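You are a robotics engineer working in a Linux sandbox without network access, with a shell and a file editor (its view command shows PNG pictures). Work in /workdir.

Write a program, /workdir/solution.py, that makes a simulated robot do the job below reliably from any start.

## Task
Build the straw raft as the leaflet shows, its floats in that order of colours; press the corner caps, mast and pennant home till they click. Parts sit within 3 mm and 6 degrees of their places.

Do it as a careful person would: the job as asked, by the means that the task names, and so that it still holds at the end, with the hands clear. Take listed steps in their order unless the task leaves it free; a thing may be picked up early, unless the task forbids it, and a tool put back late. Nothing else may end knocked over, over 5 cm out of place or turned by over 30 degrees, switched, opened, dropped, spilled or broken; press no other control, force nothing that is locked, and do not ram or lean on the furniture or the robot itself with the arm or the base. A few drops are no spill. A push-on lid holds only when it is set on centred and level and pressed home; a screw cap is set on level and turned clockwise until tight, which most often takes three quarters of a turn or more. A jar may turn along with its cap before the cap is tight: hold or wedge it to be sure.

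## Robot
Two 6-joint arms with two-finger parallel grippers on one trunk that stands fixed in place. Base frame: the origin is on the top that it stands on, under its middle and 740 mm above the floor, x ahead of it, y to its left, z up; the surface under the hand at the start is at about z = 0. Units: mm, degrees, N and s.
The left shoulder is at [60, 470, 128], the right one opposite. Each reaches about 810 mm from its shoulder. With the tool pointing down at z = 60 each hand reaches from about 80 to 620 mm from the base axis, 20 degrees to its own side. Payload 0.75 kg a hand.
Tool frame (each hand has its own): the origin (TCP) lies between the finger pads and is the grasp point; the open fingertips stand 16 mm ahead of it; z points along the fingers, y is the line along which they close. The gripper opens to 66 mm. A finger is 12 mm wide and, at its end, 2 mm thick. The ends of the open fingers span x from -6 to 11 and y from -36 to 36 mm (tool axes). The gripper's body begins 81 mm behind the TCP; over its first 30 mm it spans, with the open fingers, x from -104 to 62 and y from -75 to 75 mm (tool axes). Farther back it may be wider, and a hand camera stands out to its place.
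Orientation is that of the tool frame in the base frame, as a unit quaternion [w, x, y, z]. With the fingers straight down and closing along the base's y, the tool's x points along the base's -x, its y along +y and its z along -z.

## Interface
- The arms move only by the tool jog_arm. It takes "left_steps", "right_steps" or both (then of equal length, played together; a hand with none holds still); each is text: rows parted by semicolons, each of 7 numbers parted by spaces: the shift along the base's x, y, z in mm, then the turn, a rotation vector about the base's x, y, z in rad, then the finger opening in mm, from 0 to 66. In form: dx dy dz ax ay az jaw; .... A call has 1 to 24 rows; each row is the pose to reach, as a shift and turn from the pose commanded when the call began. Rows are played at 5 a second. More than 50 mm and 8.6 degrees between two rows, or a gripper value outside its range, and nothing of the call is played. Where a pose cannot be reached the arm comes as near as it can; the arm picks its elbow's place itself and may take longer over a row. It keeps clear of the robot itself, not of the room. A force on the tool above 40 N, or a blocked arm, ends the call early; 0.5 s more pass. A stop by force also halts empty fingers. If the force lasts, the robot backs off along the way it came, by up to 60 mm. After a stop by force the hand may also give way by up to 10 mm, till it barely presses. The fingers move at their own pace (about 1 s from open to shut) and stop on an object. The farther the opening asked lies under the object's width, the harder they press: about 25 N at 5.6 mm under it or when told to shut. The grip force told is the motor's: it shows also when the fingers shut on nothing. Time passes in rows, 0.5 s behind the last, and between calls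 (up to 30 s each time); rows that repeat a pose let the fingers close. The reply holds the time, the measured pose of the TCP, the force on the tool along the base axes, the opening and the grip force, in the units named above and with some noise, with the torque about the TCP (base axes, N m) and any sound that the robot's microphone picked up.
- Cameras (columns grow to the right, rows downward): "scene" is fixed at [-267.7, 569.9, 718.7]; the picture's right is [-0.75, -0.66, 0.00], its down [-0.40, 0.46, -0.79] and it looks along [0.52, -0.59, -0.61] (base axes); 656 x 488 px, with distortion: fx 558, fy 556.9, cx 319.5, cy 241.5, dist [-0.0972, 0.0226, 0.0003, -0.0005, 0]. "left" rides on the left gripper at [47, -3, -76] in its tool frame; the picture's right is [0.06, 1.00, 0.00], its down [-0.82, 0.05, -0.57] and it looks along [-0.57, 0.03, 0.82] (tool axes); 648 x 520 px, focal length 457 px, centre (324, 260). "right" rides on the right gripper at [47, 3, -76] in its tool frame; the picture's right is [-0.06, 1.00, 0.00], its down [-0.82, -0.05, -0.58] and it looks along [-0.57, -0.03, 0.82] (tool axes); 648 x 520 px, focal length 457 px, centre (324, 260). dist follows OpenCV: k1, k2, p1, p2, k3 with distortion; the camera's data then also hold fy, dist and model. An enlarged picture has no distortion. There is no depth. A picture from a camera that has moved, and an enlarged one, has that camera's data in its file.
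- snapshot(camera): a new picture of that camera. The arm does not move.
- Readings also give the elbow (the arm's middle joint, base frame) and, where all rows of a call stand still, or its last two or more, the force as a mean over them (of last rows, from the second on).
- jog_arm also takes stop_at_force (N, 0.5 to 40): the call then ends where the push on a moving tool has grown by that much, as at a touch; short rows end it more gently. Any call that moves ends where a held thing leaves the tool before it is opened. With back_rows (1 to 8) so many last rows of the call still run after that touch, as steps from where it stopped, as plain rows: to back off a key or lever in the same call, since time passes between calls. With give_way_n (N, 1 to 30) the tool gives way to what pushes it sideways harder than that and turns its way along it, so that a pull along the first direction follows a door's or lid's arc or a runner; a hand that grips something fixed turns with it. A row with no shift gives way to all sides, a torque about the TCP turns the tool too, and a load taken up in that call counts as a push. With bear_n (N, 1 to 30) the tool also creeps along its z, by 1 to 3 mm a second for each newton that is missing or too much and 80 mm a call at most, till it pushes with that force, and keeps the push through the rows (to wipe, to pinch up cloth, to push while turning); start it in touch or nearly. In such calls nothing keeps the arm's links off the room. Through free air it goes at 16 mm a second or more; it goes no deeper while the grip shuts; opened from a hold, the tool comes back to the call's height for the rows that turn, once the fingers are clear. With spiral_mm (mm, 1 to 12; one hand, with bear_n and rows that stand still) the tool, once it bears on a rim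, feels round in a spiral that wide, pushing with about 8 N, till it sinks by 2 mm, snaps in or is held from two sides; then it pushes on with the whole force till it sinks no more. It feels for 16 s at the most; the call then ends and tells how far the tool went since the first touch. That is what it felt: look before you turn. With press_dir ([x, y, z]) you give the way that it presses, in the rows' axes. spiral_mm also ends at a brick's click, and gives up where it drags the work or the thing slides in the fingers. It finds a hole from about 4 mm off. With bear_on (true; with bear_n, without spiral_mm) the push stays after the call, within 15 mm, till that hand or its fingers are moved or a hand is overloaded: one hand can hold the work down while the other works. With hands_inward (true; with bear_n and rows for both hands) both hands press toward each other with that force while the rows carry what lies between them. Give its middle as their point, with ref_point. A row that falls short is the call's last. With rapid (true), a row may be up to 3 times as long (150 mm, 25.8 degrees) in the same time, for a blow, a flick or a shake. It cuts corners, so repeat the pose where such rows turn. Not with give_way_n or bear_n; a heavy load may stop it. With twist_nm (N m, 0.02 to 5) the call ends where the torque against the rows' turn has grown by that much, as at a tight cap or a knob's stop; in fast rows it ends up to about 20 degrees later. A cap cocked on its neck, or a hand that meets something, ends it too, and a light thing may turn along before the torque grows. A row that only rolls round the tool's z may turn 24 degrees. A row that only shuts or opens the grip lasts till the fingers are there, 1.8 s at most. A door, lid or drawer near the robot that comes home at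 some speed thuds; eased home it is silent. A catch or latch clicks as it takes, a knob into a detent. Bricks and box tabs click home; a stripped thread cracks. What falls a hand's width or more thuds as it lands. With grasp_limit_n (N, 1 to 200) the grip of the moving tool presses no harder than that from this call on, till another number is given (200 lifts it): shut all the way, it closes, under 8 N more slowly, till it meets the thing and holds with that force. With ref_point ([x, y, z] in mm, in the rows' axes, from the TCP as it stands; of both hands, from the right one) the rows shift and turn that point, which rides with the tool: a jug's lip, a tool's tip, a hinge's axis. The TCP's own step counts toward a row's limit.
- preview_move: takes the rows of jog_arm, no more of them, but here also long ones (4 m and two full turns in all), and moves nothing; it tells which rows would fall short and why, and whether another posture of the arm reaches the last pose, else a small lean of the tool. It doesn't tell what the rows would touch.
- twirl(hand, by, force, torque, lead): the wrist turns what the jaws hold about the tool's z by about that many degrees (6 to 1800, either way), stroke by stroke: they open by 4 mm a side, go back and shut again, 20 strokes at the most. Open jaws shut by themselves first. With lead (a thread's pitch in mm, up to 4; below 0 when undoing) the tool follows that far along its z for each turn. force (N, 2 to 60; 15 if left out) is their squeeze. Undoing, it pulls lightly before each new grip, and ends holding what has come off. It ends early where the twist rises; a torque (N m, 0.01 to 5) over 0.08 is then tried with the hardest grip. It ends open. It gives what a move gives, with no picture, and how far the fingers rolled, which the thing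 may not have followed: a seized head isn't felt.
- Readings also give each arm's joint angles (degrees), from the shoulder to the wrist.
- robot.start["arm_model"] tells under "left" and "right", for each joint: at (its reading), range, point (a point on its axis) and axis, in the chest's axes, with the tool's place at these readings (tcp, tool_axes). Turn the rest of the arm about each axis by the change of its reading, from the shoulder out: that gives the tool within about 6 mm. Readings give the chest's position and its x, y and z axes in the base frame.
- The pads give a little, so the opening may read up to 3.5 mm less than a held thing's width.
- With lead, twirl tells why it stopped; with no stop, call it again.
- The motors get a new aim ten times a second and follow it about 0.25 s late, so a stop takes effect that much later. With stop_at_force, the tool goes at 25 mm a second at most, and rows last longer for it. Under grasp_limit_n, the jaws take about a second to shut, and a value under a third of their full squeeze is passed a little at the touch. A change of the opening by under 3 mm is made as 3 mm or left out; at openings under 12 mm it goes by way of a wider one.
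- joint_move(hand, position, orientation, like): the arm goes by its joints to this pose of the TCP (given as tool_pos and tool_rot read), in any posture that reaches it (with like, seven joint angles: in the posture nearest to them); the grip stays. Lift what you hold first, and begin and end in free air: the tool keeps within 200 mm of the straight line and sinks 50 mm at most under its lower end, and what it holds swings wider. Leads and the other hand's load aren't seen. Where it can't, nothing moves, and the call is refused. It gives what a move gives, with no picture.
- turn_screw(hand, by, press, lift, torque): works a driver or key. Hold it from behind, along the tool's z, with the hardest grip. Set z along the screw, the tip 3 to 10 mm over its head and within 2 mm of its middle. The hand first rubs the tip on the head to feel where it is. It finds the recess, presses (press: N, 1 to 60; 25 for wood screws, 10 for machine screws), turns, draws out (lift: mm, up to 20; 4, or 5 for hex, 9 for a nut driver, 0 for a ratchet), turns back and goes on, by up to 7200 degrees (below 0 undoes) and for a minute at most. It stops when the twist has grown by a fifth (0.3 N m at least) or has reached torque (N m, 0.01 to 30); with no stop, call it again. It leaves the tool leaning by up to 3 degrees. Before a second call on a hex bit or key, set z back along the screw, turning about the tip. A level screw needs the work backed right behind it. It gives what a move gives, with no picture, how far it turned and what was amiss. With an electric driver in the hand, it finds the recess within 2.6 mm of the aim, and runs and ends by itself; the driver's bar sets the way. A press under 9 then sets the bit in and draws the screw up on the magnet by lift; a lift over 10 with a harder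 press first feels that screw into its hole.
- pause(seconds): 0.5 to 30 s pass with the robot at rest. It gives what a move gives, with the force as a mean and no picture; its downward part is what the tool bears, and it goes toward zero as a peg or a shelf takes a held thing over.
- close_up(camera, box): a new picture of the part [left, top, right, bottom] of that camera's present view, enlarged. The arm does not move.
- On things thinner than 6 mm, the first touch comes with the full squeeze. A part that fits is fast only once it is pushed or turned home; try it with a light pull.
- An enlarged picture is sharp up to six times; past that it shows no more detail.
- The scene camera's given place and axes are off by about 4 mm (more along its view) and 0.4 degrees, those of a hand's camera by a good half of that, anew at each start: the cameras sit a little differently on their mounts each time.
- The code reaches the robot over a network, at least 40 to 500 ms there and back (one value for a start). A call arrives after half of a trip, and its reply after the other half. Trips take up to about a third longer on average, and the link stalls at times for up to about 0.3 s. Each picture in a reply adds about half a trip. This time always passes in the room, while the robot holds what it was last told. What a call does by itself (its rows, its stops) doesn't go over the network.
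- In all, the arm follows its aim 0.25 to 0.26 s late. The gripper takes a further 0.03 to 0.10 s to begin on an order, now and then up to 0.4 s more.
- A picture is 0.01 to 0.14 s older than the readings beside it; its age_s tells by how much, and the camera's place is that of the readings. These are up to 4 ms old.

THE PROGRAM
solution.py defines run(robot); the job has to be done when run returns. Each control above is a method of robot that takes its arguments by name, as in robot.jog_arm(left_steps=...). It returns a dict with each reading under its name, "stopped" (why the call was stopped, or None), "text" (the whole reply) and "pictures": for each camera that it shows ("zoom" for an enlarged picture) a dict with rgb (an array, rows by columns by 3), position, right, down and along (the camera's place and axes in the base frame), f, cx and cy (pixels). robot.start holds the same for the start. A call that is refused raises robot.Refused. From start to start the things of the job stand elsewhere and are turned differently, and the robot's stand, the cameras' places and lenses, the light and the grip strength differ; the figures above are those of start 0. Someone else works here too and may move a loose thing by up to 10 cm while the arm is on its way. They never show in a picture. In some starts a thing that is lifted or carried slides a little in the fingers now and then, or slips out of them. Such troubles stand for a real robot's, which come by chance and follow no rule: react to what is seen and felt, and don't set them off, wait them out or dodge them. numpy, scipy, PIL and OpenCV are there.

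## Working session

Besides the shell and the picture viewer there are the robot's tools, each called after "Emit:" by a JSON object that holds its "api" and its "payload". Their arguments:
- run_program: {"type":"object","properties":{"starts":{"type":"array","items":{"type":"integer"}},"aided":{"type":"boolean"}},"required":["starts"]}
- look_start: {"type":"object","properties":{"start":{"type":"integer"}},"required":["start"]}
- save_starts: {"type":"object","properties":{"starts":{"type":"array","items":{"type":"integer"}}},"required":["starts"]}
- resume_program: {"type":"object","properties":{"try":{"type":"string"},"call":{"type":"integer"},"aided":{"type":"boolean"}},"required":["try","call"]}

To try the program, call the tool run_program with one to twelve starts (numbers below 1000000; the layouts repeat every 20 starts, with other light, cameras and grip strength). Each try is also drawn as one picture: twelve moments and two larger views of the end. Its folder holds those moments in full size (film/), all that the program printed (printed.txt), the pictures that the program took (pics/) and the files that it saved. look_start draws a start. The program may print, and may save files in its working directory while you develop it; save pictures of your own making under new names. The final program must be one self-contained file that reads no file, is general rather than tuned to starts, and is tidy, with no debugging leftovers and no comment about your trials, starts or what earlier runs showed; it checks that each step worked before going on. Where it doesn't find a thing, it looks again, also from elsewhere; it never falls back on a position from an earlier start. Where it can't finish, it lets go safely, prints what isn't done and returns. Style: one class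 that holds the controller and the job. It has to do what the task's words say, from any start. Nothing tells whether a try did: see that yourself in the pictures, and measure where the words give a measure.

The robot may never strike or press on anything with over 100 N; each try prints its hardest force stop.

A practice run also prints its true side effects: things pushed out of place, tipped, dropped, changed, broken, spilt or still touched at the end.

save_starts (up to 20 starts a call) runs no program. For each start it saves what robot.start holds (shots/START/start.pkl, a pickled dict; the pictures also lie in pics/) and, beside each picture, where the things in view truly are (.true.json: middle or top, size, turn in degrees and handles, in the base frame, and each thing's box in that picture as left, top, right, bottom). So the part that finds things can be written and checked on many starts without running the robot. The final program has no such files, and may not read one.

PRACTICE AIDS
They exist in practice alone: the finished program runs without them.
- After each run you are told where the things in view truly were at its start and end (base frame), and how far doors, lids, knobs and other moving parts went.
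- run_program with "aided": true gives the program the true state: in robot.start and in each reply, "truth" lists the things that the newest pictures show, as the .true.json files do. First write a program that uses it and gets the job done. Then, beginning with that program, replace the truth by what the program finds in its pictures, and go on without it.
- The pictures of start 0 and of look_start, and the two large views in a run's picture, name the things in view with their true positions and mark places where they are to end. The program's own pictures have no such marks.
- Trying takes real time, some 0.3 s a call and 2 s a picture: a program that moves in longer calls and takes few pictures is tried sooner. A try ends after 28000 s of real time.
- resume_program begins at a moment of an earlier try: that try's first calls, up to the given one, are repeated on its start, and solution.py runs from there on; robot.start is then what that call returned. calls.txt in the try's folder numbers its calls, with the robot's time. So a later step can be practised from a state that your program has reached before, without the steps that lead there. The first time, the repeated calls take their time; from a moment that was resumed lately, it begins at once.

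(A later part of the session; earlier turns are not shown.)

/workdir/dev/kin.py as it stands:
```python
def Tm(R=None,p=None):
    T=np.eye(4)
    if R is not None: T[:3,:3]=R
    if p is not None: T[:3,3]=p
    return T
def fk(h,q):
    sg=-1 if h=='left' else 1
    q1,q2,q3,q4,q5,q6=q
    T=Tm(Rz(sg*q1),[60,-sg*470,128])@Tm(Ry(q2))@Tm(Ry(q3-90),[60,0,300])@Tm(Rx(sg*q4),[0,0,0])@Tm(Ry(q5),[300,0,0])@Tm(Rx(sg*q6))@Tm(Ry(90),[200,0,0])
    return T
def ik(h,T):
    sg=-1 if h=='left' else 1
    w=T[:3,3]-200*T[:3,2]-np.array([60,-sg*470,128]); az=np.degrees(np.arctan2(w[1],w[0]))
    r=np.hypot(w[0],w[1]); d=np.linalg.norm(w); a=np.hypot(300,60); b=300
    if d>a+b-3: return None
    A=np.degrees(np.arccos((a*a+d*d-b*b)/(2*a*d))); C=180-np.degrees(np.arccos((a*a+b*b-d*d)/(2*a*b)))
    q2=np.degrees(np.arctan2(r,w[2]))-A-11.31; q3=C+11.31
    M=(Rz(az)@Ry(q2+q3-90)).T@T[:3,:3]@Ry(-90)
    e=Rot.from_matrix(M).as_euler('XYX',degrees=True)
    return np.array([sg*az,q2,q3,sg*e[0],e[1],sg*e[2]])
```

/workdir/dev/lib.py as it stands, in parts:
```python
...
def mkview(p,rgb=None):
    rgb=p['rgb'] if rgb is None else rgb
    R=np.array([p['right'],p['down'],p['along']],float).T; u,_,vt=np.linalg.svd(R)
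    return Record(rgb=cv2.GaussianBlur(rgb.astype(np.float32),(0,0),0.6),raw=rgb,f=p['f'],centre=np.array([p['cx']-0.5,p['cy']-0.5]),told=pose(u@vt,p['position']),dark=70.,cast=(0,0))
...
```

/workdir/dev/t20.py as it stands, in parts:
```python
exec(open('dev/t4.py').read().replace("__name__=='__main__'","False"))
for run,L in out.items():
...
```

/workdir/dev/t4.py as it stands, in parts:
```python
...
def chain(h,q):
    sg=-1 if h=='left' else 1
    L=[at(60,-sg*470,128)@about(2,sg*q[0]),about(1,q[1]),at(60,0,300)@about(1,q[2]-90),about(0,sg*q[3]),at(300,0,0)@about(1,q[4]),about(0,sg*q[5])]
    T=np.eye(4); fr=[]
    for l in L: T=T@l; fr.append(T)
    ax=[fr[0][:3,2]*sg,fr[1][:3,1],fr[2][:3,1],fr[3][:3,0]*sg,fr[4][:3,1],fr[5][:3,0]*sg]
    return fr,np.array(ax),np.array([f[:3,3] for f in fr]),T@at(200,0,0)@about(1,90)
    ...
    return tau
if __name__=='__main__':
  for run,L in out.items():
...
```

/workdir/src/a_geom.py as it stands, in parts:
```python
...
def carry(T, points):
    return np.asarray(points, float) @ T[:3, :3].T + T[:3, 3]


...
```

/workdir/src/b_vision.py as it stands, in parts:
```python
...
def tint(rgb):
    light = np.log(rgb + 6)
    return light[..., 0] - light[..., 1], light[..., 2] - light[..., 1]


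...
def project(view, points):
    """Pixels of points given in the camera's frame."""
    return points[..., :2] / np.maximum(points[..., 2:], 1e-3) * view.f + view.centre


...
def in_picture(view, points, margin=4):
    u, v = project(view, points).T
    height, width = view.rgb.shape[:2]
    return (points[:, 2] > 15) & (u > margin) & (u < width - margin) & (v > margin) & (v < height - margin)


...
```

```bash
cd /workdir && python3 - <<'E'
exec(open('dev/t4.py').read().replace("__name__=='__main__'","False"))
L=pickle.load(open('runs/009_start4/exp5.pkl','rb')); h='left'
for tag,qc,q,f,t,stop in L:
    fr,ax,pt,T=chain(h,q); J=np.r_[np.cross(pt,ax).T,ax.T]; f=np.array(f)
    tau=J.T@np.r_[f[:3],1000*f[3:]+np.cross(T[:3,3],f[:3])]/1000
    if qc is not None: print(f'{tag:8s}',T[:3,3].round(1),'e',(qc-q),'tau',tau,'F',f[:3],stop or '')
E
```

```text
touch    [378.5  32.6  24.2] e [ 0.07  0.99 -0.83 -0.1  -0.23  0.44] tau [-0.49 -2.77 -0.46 -0.12  0.92  0.03] F [-2.   4.2  6. ] 
sh1      [378.6  32.5  24.2] e [ 0.03  1.67 -0.23  0.02 -0.85  0.25] tau [-0.   -5.63 -0.13  0.06  2.5   0.02] F [-7.9 10.8 12.6] 
sh2      [378.7  32.4  24.1] e [ 0.07  2.57 -0.07 -0.08 -0.99  0.31] tau [-0.29 -9.34 -1.59  0.08  3.02  0.07] F [-8.9 12.9 20. ] 
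sh3      [378.6  32.3  24.1] e [ 0.05  3.57 -0.06 -0.08 -0.99  0.3 ] tau [ -0.06 -13.52  -3.21   0.17   3.65   0.06] F [-10.7  14.7  28.4] 
j2 -1    [380.7  29.3  24.3] e [ 0.08  2.63  0.74 -0.17 -1.92  0.12] tau [  0.   -11.18  -1.51   0.12   4.05   0.02] F [-12.2  16.7  24.2] 
j2 1     [380.5  29.4  24.1] e [ 0.06  3.16  1.71 -0.17 -0.84  0.22] tau [ -0.51 -18.41 -12.57  -0.04  -2.39   0.06] F [  8.3 -10.   31.7] 
j2 0     [380.5  29.4  24.2] e [ 0.12  3.18  0.68 -0.33 -0.82  0.32] tau [  0.2  -14.44  -6.13   0.29   1.33   0.02] F [-4.8  5.9 27.6] 
j4 -1    [380.9  28.8  24. ] e [ 0.07  3.33  0.37 -0.18 -1.46 -0.  ] tau [ -0.3  -15.99  -7.03  -0.03   1.57   0.01] F [-3.2  5.3 31.2] 
j4 1     [380.6  29.3  24.1] e [ 0.11  3.42  0.23 -0.28  0.93  0.41] tau [ -0.41 -11.54  -5.56   0.1    0.33   0.01] F [-1.5  3.3 21.2] 
j4 0     [380.6  29.3  24. ] e [ 0.08  3.33  0.37 -0.21 -0.42  0.36] tau [ -0.39 -15.76  -9.1    0.09  -0.49   0.08] F [ 2.6 -2.6 28.7] 
j0 -1    [380.5  29.3  23.9] e [-0.73  3.34  0.33 -0.21 -0.39  0.36] tau [  0.69 -15.35  -8.67   0.3   -0.31   0.02] F [ 0.5 -2.9 28.1] 
j0 1     [380.6  29.2  24. ] e [ 0.82  3.29  0.44 -0.04 -0.48  0.26] tau [ -0.85 -15.4   -8.02  -0.05   0.2    0.1 ] F [ 0.6  1.5 28.5] 
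j0 0     [380.6  29.3  24. ] e [ 0.02  3.31  0.41 -0.04 -0.46  0.26] tau [ -0.06 -14.    -5.66   0.17   1.57   0.02] F [-5.   7.  27.1] 
j3 -1    [380.4  29.   24.2] e [-0.4   3.22  0.6  -0.46 -0.66  0.14] tau [  0.2  -11.65  -3.3    0.3    2.53   0.06] F [-8.5 10.9 23.6] 
j3 1     [380.9  29.5  23.9] e [ 0.49  3.18  0.63  0.25 -0.7   0.23] tau [ -0.99 -15.86  -9.19  -0.24  -0.5   -0.  ] F [ 3.8 -2.1 28.9] 
j3 0     [380.8  29.3  24. ] e [ 0.23  3.21  0.59 -0.57 -0.63  0.02] tau [ -0.47 -15.13  -6.93   0.21   1.01   0.11] F [-2.6  4.7 28.7] 
touch    [127.9 331.6  17.5] e [-0.57  3.14  0.55  0.14 -3.64 -0.44] tau [-0.04  0.18 -0.72  0.09 -1.1   0.06] F [ 1.7 -3.8 -5.9] 
sh0.7    [127.7 332.5  17.3] e [-0.42  3.67  0.62  0.07 -3.95 -0.23] tau [ 0.03 -0.07  0.57  0.06  0.39  0.01] F [-1.3  2.1  1.6] 
sh1.4    [127.3 333.2  16.2] e [-0.36  3.75  0.77 -0.01 -4.14 -0.13] tau [-0.17 -0.45  0.94 -0.19  0.87  0.01] F [-1.5  5.5  5.3] 
j2 -1    [128.9 330.5  17.4] e [-0.41  3.55  0.24  0.14 -4.11 -0.39] tau [-0.2   0.9   1.98 -0.02  0.87  0.06] F [-0.6  3.3 -2. ] 
j2 1     [127.4 333.2  16.3] e [-0.53  3.93  1.67  0.2  -4.02 -0.67] tau [-0.28 -2.05 -5.17 -0.08 -2.    0.08] F [ 5.3 -7.8  5.6] 
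j2 0     [127.4 333.3  16.4] e [-0.38  3.93  0.69  0.06 -4.09 -0.54] tau [-0.1  -0.01  0.65  0.06  0.32  0.06] F [-0.8  2.2  0.8] 
j4 -1    [127.5 333.4  16.2] e [-0.33  3.9   0.66  0.07 -5.23 -0.15] tau [ 0.04 -1.89  0.02  0.06  2.3   0.02] F [-4.9  9.1 21.1] 
j4 1     [126.1 336.5  16.7] e [-0.61  3.95  0.73  0.39 -3.98 -0.99] tau [-0.35 -0.21  0.32 -0.28  0.1   0.02] F [1.1 2.7 0.9] 
j4 0     [126.1 336.5  16.6] e [-0.42  3.97  0.69  0.2  -5.11 -0.21] tau [-0.08 -1.5   0.46 -0.21  2.62 -0.05] F [-3.8  9.7 20.6] 
j0 -1    [126.1 336.6  16.5] e [-0.73  3.93  0.7  -0.28 -5.12  0.15] tau [ 0.62 -1.58  0.61  0.44  2.75 -0.07] F [-8.3  8.5 21.4] 
j0 1     [126.1 336.2  16.6] e [-0.13  3.95  0.71  0.67 -5.06 -1.16] tau [-0.85 -1.34 -0.1  -0.59  1.55  0.15] F [ 1.2  8.2 14.6] 
j0 0     [126.  336.3  16.6] e [-0.94  3.98  0.69  0.67 -5.07 -1.18] tau [ 0.07 -1.38 -0.87 -0.09  1.06 -0.05] F [-2.   3.7 13.3] 
j3 -1    [126.1 336.4  16.6] e [-0.78  3.95  0.71 -0.95 -5.11 -0.13] tau [ 0.5  -1.1   0.52  0.78  1.78  0.12] F [-7.3  5.4 14. ] 
j3 1     [126.1 336.   16.6] e [-0.55  3.99  0.68  1.75 -4.97 -1.41] tau [-0.51 -1.01 -0.04 -0.89  1.57 -0.12] F [ 1.3  7.  13.3] 
j3 0     [126.1 336.1  16.6] e [-0.28  3.93  0.73 -0.01 -5.05 -0.27] tau [ 0.01 -0.92 -0.25 -0.13  1.31 -0.05] F [-1.7  4.1 11.8] 
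```

```bash
cd /workdir
cat > dev/t21.py <<'E'
exec(open('dev/lib.py').read()); exec(open('dev/shapes0.py').read())
FR={**{s:(380,0) for s in range(20)},**{s:(280,0) for s in(1,5,6,16)},**{s:(380,100) for s in(2,11,13,18)},**{s:(330,50) for s in(14,17,19)}}
rows=[]
for s in range(20):
    st=pickle.load(open(f'shots/{s}/start.pkl','rb'))
    for h in('left','right'):
        v=mkview(st['pictures'][h]); im=cv2.GaussianBlur(v.raw.astype(np.float32),(0,0),1.2)
        T=inv(v.told)@at(*FR[s],8.6); g=np.array([(x,y,0) for x in range(-60,61,10) for y in range(-60,61,10)]); c=carry(T,g); c=c[in_picture(v,c)]
        u=project(v,c).astype(int); px=im[u[:,1],u[:,0]]; px=px[px.max(1)>80]
        if len(px)<8: continue
        wood=np.median(px,0); a0,b0=tint(wood); a,b=tint(im); a=a-a0; b=b-b0; lum=im.max(2)/wood.max()
        def st_(m): 
            m=cv2.erode(m.astype(np.uint8),np.ones((5,5)))>0
            return '     -      ' if m.sum()<60 else '%5.2f,%5.2f '%(np.median(a[m]),np.median(b[m]))
        print(s,h[0],wood.round(),'%.2f,%.2f'%(a0,b0),'| white',st_((b>.06)&(a<0)&(a>-.25)&(lum>1.15)),'table',st_((b>.06)&(a<-.08)&(a>-.3)&(lum<1.1)&(lum>.5)),'brown',st_((a>.15)&(a<.45)&(b<-.12)&(b>-.5)&(lum>.5)),'green',st_((a<-.4)&(b<-.1)),'red',st_((a>.7)&(b>-.2)),'yel',st_((abs(a)<.25)&(b<-.7)),'blue',st_((a<-.3)&(b>.4)&(lum>.4)),'dark %.2f'%np.median(lum[400:,:40]))
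E
python3 dev/t21.py
```

```text
0 l [164. 143. 112.] 0.13,-0.24 | white -0.07, 0.16  table -0.14, 0.15  brown  0.28,-0.25  green      -       red  1.15, 0.13  yel  0.06,-1.20  blue -0.54, 0.80  dark 0.10
0 r [177. 146. 110.] 0.19,-0.27 | white -0.07, 0.16  table -0.13, 0.14  brown  0.27,-0.23  green -0.77,-0.48  red  0.96,-0.05  yel      -       blue      -       dark 0.07
1 l [152. 128.  98.] 0.17,-0.25 | white -0.08, 0.16  table -0.13, 0.14  brown  0.28,-0.24  green -0.75,-0.46  red      -       yel  0.06,-1.22  blue -0.64, 0.84  dark 0.10
2 l [197. 163. 121.] 0.18,-0.29 | white -0.08, 0.16  table -0.14, 0.15  brown  0.30,-0.24  green      -       red  1.15, 0.11  yel  0.05,-1.26  blue -0.53, 0.78  dark 0.08
2 r [226. 186. 138.] 0.19,-0.29 | white      -       table -0.14, 0.15  brown  0.25,-0.18  green -0.58,-0.32  red      -       yel      -       blue      -       dark 0.07
3 l [187. 163. 129.] 0.13,-0.22 | white -0.10, 0.17  table -0.13, 0.14  brown  0.30,-0.26  green -0.71,-0.48  red  1.17, 0.08  yel  0.06,-1.16  blue -0.65, 0.82  dark 0.15
3 r [190. 166. 132.] 0.13,-0.22 | white -0.13, 0.19  table -0.14, 0.13  brown  0.25,-0.20  green -0.87,-0.55  red  0.90,-0.06  yel      -       blue      -       dark 0.06
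4 l [166. 136. 105.] 0.20,-0.25 | white -0.08, 0.16  table -0.15, 0.16  brown  0.28,-0.25  green      -       red  1.12, 0.16  yel  0.05,-1.15  blue -0.64, 0.85  dark 0.14
4 r [153. 130.  98.] 0.15,-0.27 | white -0.08, 0.17  table -0.15, 0.16  brown  0.26,-0.20  green -0.76,-0.46  red      -       yel      -       blue      -       dark 0.10
5 l [176. 151. 121.] 0.15,-0.21 | white -0.10, 0.16  table -0.13, 0.14  brown  0.30,-0.27  green -0.88,-0.58  red      -       yel  0.06,-1.24  blue -0.66, 0.84  dark 0.09
5 r [208. 175. 143.] 0.17,-0.20 | white -0.16, 0.15  table -0.13, 0.11  brown  0.27,-0.22  green -0.74,-0.47  red  0.99,-0.05  yel      -       blue      -       dark 0.07
6 l [196. 162. 123.] 0.18,-0.27 | white -0.08, 0.17  table -0.14, 0.16  brown  0.29,-0.25  green      -       red      -       yel  0.05,-1.13  blue -0.60, 0.83  dark 0.15
6 r [171. 146. 113.] 0.15,-0.25 | white -0.08, 0.15  table -0.13, 0.13  brown  0.26,-0.24  green -0.74,-0.45  red  0.97,-0.04  yel      -       blue      -       dark 0.12
7 l [155. 124.  91.] 0.21,-0.30 | white -0.07, 0.17  table -0.14, 0.15  brown  0.30,-0.26  green      -       red  1.16, 0.11  yel  0.06,-1.24  blue -0.54, 0.81  dark 0.10
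7 r [197. 163. 122.] 0.19,-0.27 | white -0.09, 0.18  table -0.13, 0.14  brown  0.26,-0.18  green -0.76,-0.42  red      -       yel      -       blue      -       dark 0.09
8 l [163. 142. 111.] 0.13,-0.24 | white -0.07, 0.16  table -0.13, 0.15  brown  0.31,-0.27  green      -       red      -       yel  0.08,-1.20  blue -0.59, 0.82  dark 0.12
8 r [142. 121.  94.] 0.15,-0.24 | white -0.08, 0.16  table -0.13, 0.13  brown  0.28,-0.21  green -0.70,-0.42  red  1.02,-0.06  yel      -       blue      -       dark 0.07
9 l [122. 101.  76.] 0.18,-0.27 | white -0.10, 0.17  table -0.16, 0.16  brown  0.27,-0.24  green -0.41,-0.13  red  1.09, 0.12  yel  0.05,-1.20  blue -0.58, 0.81  dark 0.14
9 r [146. 120.  86.] 0.19,-0.32 | white -0.09, 0.17  table -0.15, 0.16  brown  0.26,-0.24  green -0.68,-0.39  red  0.94,-0.07  yel      -       blue      -       dark 0.11
10 l [163. 140. 109.] 0.14,-0.24 | white -0.07, 0.17  table -0.15, 0.17  brown  0.28,-0.23  green      -       red  1.19, 0.15  yel  0.07,-1.14  blue -0.61, 0.84  dark 0.13
10 r [170. 143. 108.] 0.17,-0.27 | white -0.08, 0.16  table -0.13, 0.13  brown  0.26,-0.24  green -0.73,-0.44  red      -       yel      -       blue      -       dark 0.08
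11 r [176. 154. 122.] 0.13,-0.22 | white -0.08, 0.17  table -0.13, 0.14  brown  0.27,-0.18  green -0.81,-0.50  red      -       yel      -       blue      -       dark 0.09
12 l [157. 132. 103.] 0.16,-0.24 | white -0.09, 0.15  table -0.15, 0.15  brown  0.27,-0.25  green -0.41,-0.16  red  1.08, 0.10  yel  0.05,-1.17  blue -0.54, 0.78  dark 0.18
12 r [139. 118.  92.] 0.15,-0.24 | white -0.07, 0.15  table -0.14, 0.13  brown  0.27,-0.25  green -0.68,-0.40  red      -       yel      -       blue      -       dark 0.13
13 l [151. 125.  96.] 0.18,-0.25 | white -0.08, 0.17  table -0.14, 0.16  brown  0.28,-0.23  green -0.71,-0.43  red  1.15, 0.12  yel  0.04,-1.20  blue -0.66, 0.86  dark 0.11
13 r [180. 157. 122.] 0.14,-0.24 | white -0.08, 0.15  table -0.13, 0.14  brown  0.26,-0.23  green -0.70,-0.42  red  1.05,-0.07  yel      -       blue      -       dark 0.07
14 l [150. 130. 104.] 0.14,-0.21 | white -0.08, 0.15  table -0.13, 0.13  brown  0.29,-0.27  green      -       red      -       yel  0.06,-1.25  blue -0.63, 0.82  dark 0.07
14 r [172. 147. 112.] 0.15,-0.26 | white -0.07, 0.15  table -0.14, 0.15  brown  0.27,-0.25  green -0.57,-0.31  red      -       yel      -       blue      -       dark 0.08
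15 l [146. 121.  90.] 0.17,-0.28 | white -0.09, 0.16  table -0.16, 0.15  brown  0.26,-0.25  green -0.42,-0.15  red  1.09, 0.12  yel  0.06,-1.21  blue -0.55, 0.78  dark 0.15
15 r [149. 122.  89.] 0.19,-0.30 | white -0.08, 0.17  table -0.15, 0.17  brown  0.24,-0.15  green -0.74,-0.40  red      -       yel      -       blue      -       dark 0.11
16 l [164. 139. 109.] 0.16,-0.23 | white -0.08, 0.16  table -0.13, 0.16  brown  0.28,-0.24  green -0.80,-0.50  red      -       yel  0.06,-1.18  blue -0.64, 0.83  dark 0.16
17 l [181. 153. 118.] 0.16,-0.25 | white -0.07, 0.14  table -0.13, 0.13  brown  0.30,-0.27  green      -       red  1.11, 0.12  yel  0.05,-1.18  blue -0.64, 0.84  dark 0.16
17 r [181. 145. 107.] 0.21,-0.29 | white -0.08, 0.14  table -0.13, 0.14  brown  0.25,-0.18  green -0.57,-0.34  red      -       yel      -       blue      -       dark 0.06
18 l [184. 162. 131.] 0.12,-0.20 | white -0.08, 0.15  table -0.14, 0.15  brown  0.30,-0.25  green      -       red  1.14, 0.11  yel  0.04,-1.17  blue -0.52, 0.76  dark 0.07
18 r [183. 149. 114.] 0.20,-0.26 | white -0.09, 0.15  table -0.14, 0.14  brown  0.25,-0.19  green -0.68,-0.40  red      -       yel      -       blue      -       dark 0.08
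19 l [164. 139. 105.] 0.16,-0.26 | white -0.07, 0.15  table -0.13, 0.13  brown  0.30,-0.25  green -0.70,-0.46  red      -       yel  0.07,-1.23  blue -0.63, 0.83  dark 0.09
19 r [166. 143. 109.] 0.15,-0.26 | white -0.08, 0.18  table -0.14, 0.15  brown  0.28,-0.19  green -0.85,-0.56  red      -       yel      -       blue      -       dark 0.07
```

```bash
cd /workdir && ls -la . src dev runs && cat src/0_head.py src/a_geom.py
```

```text
.:
total 44
drwxr-xr-x  8 agent agent 4096 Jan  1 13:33 .
drwxr-xr-x 22 root  root  4096 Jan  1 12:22 ..
drwxr-xr-x  2 agent agent 4096 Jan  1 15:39 dev
drwxr-xr-x  2 agent agent 4096 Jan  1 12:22 pics
drwxr-xr-x 11 agent agent 4096 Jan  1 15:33 runs
drwxr-xr-x 22 agent agent 4096 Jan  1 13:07 shots
-rw-r--r--  1 agent agent 5873 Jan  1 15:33 solution.py
drwxr-xr-x  2 agent agent 4096 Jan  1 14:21 src
drwxr-xr-x  3 agent agent 4096 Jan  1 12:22 start0

dev:
total 23032
drwxr-xr-x 2 agent agent    4096 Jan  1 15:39 .
drwxr-xr-x 8 agent agent    4096 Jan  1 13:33 ..
-rw-r--r-- 1 agent agent    1995 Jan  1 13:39 P1.json
-rw-r--r-- 1 agent agent    3170 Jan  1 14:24 P2.json
-rw-r--r-- 1 agent agent    2447 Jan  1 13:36 ba.py
-rw-r--r-- 1 agent agent    2955 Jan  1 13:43 base.py
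-rw-r--r-- 1 agent agent  335286 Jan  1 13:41 cams.pkl
-rw-r--r-- 1 agent agent    2672 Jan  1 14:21 cams2.pkl
-rw-r--r-- 1 agent agent    1351 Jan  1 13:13 camvar.py
-rw-r--r-- 1 agent agent     586 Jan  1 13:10 cat.py
-rw-r--r-- 1 agent agent    1074 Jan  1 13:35 col.py
-rw-r--r-- 1 agent agent    3261 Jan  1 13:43 exp2.py
-rw-r--r-- 1 agent agent    1816 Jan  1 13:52 exp3.py
-rw-r--r-- 1 agent agent    1389 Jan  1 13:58 exp4.py
-rw-r--r-- 1 agent agent    2016 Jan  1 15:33 exp5.py
-rw-r--r-- 1 agent agent     902 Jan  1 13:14 kin.py
-rw-r--r-- 1 agent agent     700 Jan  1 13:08 lay.py
-rw-r--r-- 1 agent agent   27172 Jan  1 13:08 layouts.txt
-rw-r--r-- 1 agent agent    1377 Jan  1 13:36 lib.py
-rw-r--r-- 1 agent agent 4204613 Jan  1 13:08 m0.png
-rw-r--r-- 1 agent agent 4362106 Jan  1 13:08 m1.png
-rw-r--r-- 1 agent agent 4255243 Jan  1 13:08 m2.png
-rw-r--r-- 1 agent agent 4117492 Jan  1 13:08 m3.png
-rw-r--r-- 1 agent agent    1214 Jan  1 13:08 mont.py
-rw-r--r-- 1 agent agent   24811 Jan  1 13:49 mot.pkl
-rw-r--r-- 1 agent agent 3488400 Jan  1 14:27 o.png
-rw-r--r-- 1 agent agent 2588251 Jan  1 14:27 o2.png
-rw-r--r-- 1 agent agent    2823 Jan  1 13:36 shapes0.py
-rw-r--r-- 1 agent agent    1750 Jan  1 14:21 shapes1.py
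-rw-r--r-- 1 agent agent     452 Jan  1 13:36 t1.py
-rw-r--r-- 1 agent agent     750 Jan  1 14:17 t10.py
-rw-r--r-- 1 agent agent     682 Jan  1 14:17 t11.py
-rw-r--r-- 1 agent agent     550 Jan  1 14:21 t12.py
-rw-r--r-- 1 agent agent    1351 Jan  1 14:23 t13.py
-rw-r--r-- 1 agent agent     998 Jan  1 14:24 t14.py
-rw-r--r-- 1 agent agent    3185 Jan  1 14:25 t15.py
-rw-r--r-- 1 agent agent    1035 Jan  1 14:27 t16.py
-rw-r--r-- 1 agent agent    1087 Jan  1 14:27 t17.py
-rw-r--r-- 1 agent agent     924 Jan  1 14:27 t18.py
-rw-r--r-- 1 agent agent     829 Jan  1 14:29 t19.py
-rw-r--r-- 1 agent agent     718 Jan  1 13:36 t2.py
-rw-r--r-- 1 agent agent     987 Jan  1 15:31 t20.py
-rw-r--r-- 1 agent agent    1336 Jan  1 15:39 t21.py
-rw-r--r-- 1 agent agent     665 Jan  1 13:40 t3.py
-rw-r--r-- 1 agent agent    2415 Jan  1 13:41 t4.py
-rw-r--r-- 1 agent agent     819 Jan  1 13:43 t5.py
-rw-r--r-- 1 agent agent     376 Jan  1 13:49 t6.py
-rw-r--r-- 1 agent agent    1308 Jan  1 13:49 t7.py
-rw-r--r-- 1 agent agent     669 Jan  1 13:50 t8.py
-rw-r--r-- 1 agent agent     804 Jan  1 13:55 t9.py

runs:
total 44
drwxr-xr-x 11 agent agent 4096 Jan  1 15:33 .
drwxr-xr-x  8 agent agent 4096 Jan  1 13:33 ..
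drwxr-xr-x  3 agent agent 4096 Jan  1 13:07 002_start1
drwxr-xr-x  4 agent agent 4096 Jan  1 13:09 003_start0
drwxr-xr-x  4 agent agent 4096 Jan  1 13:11 004_start0
drwxr-xr-x  4 agent agent 4096 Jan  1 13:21 005_start22
drwxr-xr-x  4 agent agent 4096 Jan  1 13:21 005_start7
drwxr-xr-x  4 agent agent 4096 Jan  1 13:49 006_start22
drwxr-xr-x  4 agent agent 4096 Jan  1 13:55 007_start4
drwxr-xr-x  4 agent agent 4096 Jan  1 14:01 008_start4
drwxr-xr-x  4 agent agent 4096 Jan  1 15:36 009_start4

src:
total 36
drwxr-xr-x 2 agent agent  4096 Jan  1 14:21 .
drwxr-xr-x 8 agent agent  4096 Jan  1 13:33 ..
-rw-r--r-- 1 agent agent   260 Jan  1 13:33 0_head.py
-rw-r--r-- 1 agent agent  8373 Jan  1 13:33 a_geom.py
-rw-r--r-- 1 agent agent 10052 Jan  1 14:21 b_vision.py
from itertools import product
from types import SimpleNamespace as Record

import cv2
import numpy as np
from scipy.optimize import least_squares
from scipy.spatial import ConvexHull
from scipy.spatial.transform import Rotation

UP = np.array([0.0, 0.0, 1.0])
# ---------------------------------------------------------------- rigid motions

def pose(turn=None, shift=None):
    """A 4 x 4 pose from a rotation matrix and a position."""
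    out = np.eye(4)
    if turn is not None:
        out[:3, :3] = turn
    if shift is not None:
        out[:3, 3] = shift
    return out


def at(x, y, z):
    return pose(shift=(x, y, z))


def about(axis, degrees):
    """The pose that turns about the x (0), y (1) or z (2) axis."""
    c, s = np.cos(np.radians(degrees)), np.sin(np.radians(degrees))
    i, j = (axis + 1) % 3, (axis + 2) % 3
    out = np.eye(4)
    out[i, i], out[i, j], out[j, i], out[j, j] = c, -s, s, c
    return out


def inv(T):
    return pose(T[:3, :3].T, -T[:3, :3].T @ T[:3, 3])


def carry(T, points):
    return np.asarray(points, float) @ T[:3, :3].T + T[:3, 3]


def step(v):
    """The pose of a shift (mm) and a rotation vector (rad)."""
    return pose(cv2.Rodrigues(np.asarray(v[3:], float))[0], v[:3])


def unstep(T):
    return np.r_[T[:3, 3], Rotation.from_matrix(T[:3, :3]).as_rotvec()]


def unit(v):
    v = np.asarray(v, float)
    return v / (np.linalg.norm(v, axis=-1, keepdims=True) + 1e-12)


def angle(a, b):
    return np.degrees(np.arccos(np.clip(unit(a) @ unit(b), -1, 1)))


def heading(v):
    return np.degrees(np.arctan2(v[1], v[0]))


def wrap(degrees, period=360):
    return (degrees + period / 2) % period - period / 2


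# ---------------------------------------------------------------- shapes
# A shape has convex solids (to hide and to collide), points on its sharp edges
# (place, tangent, normals of the two faces) and rings of its round surfaces
# (centre, axis, radius, slope), which give the outline for each view.

def shape(solids=(), edges=None, rings=None):
    return Record(solids=list(solids),
                  edges=np.zeros((0, 4, 3)) if edges is None else edges,
                  rings=np.zeros((0, 8)) if rings is None else rings)


def solid(corners):
    corners = np.asarray(corners, float)
    hull = ConvexHull(corners)
    planes = hull.equations[np.unique(hull.equations.round(4), axis=0, return_index=True)[1]]
    centre = (corners.min(0) + corners.max(0)) / 2
    return Record(corners=corners, planes=planes, hull=hull, centre=centre,
                  radius=np.linalg.norm(corners - centre, axis=1).max())


def block(corners, spacing=3.0):
    """A convex body with flat faces."""
    body = solid(corners)
    hull, found = body.hull, {}
    for face, others in enumerate(hull.neighbors):
        for k, other in enumerate(others):
            a, b = hull.equations[face, :3], hull.equations[other, :3]
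            if a @ b < 0.95:
                found[tuple(sorted(np.delete(hull.simplices[face], k)))] = a, b
    edges = []
    for (i, j), (a, b) in sorted(found.items()):
        start, run = body.corners[i], body.corners[j] - body.corners[i]
        count = int(np.linalg.norm(run) / spacing + 0.37)
        edges += [(start + run * (n + 0.5) / count, unit(run), a, b) for n in range(count)]
    return shape([body], np.array(edges).reshape(-1, 4, 3))


def box(x, y, z, spacing=3.0):
    return block(list(product(x, y, z)), spacing)


def spokes(count):
    turn = (np.arange(count) + 0.5) * 2 * np.pi / count
    return np.c_[np.cos(turn), np.sin(turn), np.zeros(count)]


def rim(radius, z, first, second, spacing=1.5):
    """A circular edge; the normals of its faces are given as (outward, upward)."""
    out = spokes(int(np.clip(2 * np.pi * radius / spacing + 0.37, 12, 48)))
    faces = [unit(out * n[0] + UP * n[1]) for n in (first, second)]
    return shape(edges=np.stack([out * radius + UP * z, np.cross(UP, out), *faces], axis=1))


def turned(profile, spacing=1.5):
    """A convex body turned about z, from (radius, z) pairs that run upward."""
    profile = np.array(profile, float)
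    runs = np.diff(profile, axis=0)
    normals = [(0, -1), *unit(np.c_[runs[:, 1], -runs[:, 0]]), (0, 1)]
    rims = [rim(*profile[i], normals[i], normals[i + 1], min(spacing, 1.5)) for i in range(len(profile))]
    rings = []
    for start, run in zip(profile, runs):
        count = int(run[1] / spacing + 0.37)
        for n in range(count):
            radius, z = start + run * (n + 0.5) / count
            rings.append((0, 0, z, 0, 0, 1, radius, -run[0] / run[1]))
    body = solid(np.vstack([spokes(12) * radius + UP * z for radius, z in profile]))
    return shape([body], np.vstack([r.edges for r in rims]), np.array(rings).reshape(-1, 8))


def bore(radius, z, facing=1):
    """The mouth of a round hole in a level face."""
    return rim(radius, z, (0, facing), (-1, 0), 1.2)


def torus(major, minor):
    out = spokes(48)
    rings = np.c_[out * major, np.cross(UP, out), np.full(48, minor), np.zeros(48)]
    section = spokes(8)[:, [0, 2, 1]] * minor * 0.97 + (major, 0, 0)
    solids = [solid(np.vstack([carry(about(2, a + b), section) for b in (0, 30)])) for a in range(0, 360, 30)]
    return shape(solids, rings=rings)


def moved(T, part):
    edges = part.edges @ T[:3, :3].T
    edges[:, 0] += T[:3, 3]
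    rings = np.c_[carry(T, part.rings[:, :3]), part.rings[:, 3:6] @ T[:3, :3].T, part.rings[:, 6:]]
    return shape([solid(carry(T, s.corners)) for s in part.solids], edges, rings)


def depth_in(solids, points):
    """How deep each point lies in the solids; below 0, about how far outside."""
    depth = np.full(len(points), -np.inf)
    for s in solids:
        depth = np.maximum(depth, -(points @ s.planes[:, :3].T + s.planes[:, 3]).max(1))
    return depth


def joined(*parts):
    """One shape from several, without the edges that another part covers or continues."""
    edges = []
    for part in parts:
        others = [s for other in parts if other is not part for s in other.solids]
        place, _, a, b = part.edges.transpose(1, 0, 2)
        probes = (a - 0.5 * b, b - 0.5 * a, a + b)
        free = np.all([depth_in(others, place + 0.2 * p) < 0 for p in probes], axis=0)
        is_bore = depth_in(others, place + 0.2 * a) < 0 if not part.solids else False
        edges.append(part.edges[free | is_bore])
    return shape([s for part in parts for s in part.solids], np.vstack(edges),
                 np.vstack([part.rings for part in parts]))


def blocked(solids, eye, points, far=1.0):
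    """Which sight lines from the eye meet a solid before far times the way to their point."""
    rays = points - eye
    lengths = np.linalg.norm(rays, axis=1)
    hit = np.zeros(len(points), bool)
    for s in solids:
        middle = s.centre - eye
        along = rays @ middle / lengths
        near = np.flatnonzero((middle @ middle - along ** 2 < s.radius ** 2) & ~hit)
        if len(near):
            rate = rays[near] @ s.planes[:, :3].T
            cross = -(s.planes[:, :3] @ eye + s.planes[:, 3]) / np.where(rate == 0, 1e-12, rate)
            enter = np.where(rate < 0, cross, 0).max(1)
            leave = np.where(rate >= 0, cross, far).min(1)
            hit[near] = enter < leave
    return hit


def contours(part, eye):
    """Points of the shape's edges as seen from the eye: place, tangent, the way out of the body,
    the way off its surface, whether both faces are seen, and each point's number."""
    place, tangent, a, b = part.edges.transpose(1, 0, 2)
    sight = unit(eye - place)
    face_a, face_b = (a * sight).sum(1), (b * sight).sum(1)
    seen = np.maximum(face_a, face_b) > 0.08
    crease = np.minimum(face_a, face_b) > 0.08
    off = unit(a + b + 0.2 * sight)
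    centre, axis, radius, slope = part.rings[:, :3], part.rings[:, 3:6], part.rings[:, 6], part.rings[:, 7]
    height = ((eye - centre) * axis).sum(1)
    level = eye - centre - height[:, None] * axis
    cos = (radius - slope * height) / (np.linalg.norm(level, axis=1) + 1e-9)
    sin = np.sqrt(np.clip(1 - cos ** 2, 0, 1))
    groups = [(place, tangent, a + b, off, crease, seen)]
    for side in (1, -1):
        out = unit(level) * cos[:, None] + np.cross(axis, unit(level)) * (side * sin)[:, None]
        normal = unit(out + axis * slope[:, None])
        point = centre + out * radius[:, None]
        groups.append((point, unit(np.cross(normal, eye - point)), normal, normal,
                       np.zeros(len(cos), bool), np.abs(cos) < 0.9))
    *columns, keep = (np.concatenate(column) for column in zip(*groups))
    return [column[keep] for column in columns] + [np.flatnonzero(keep)]
```

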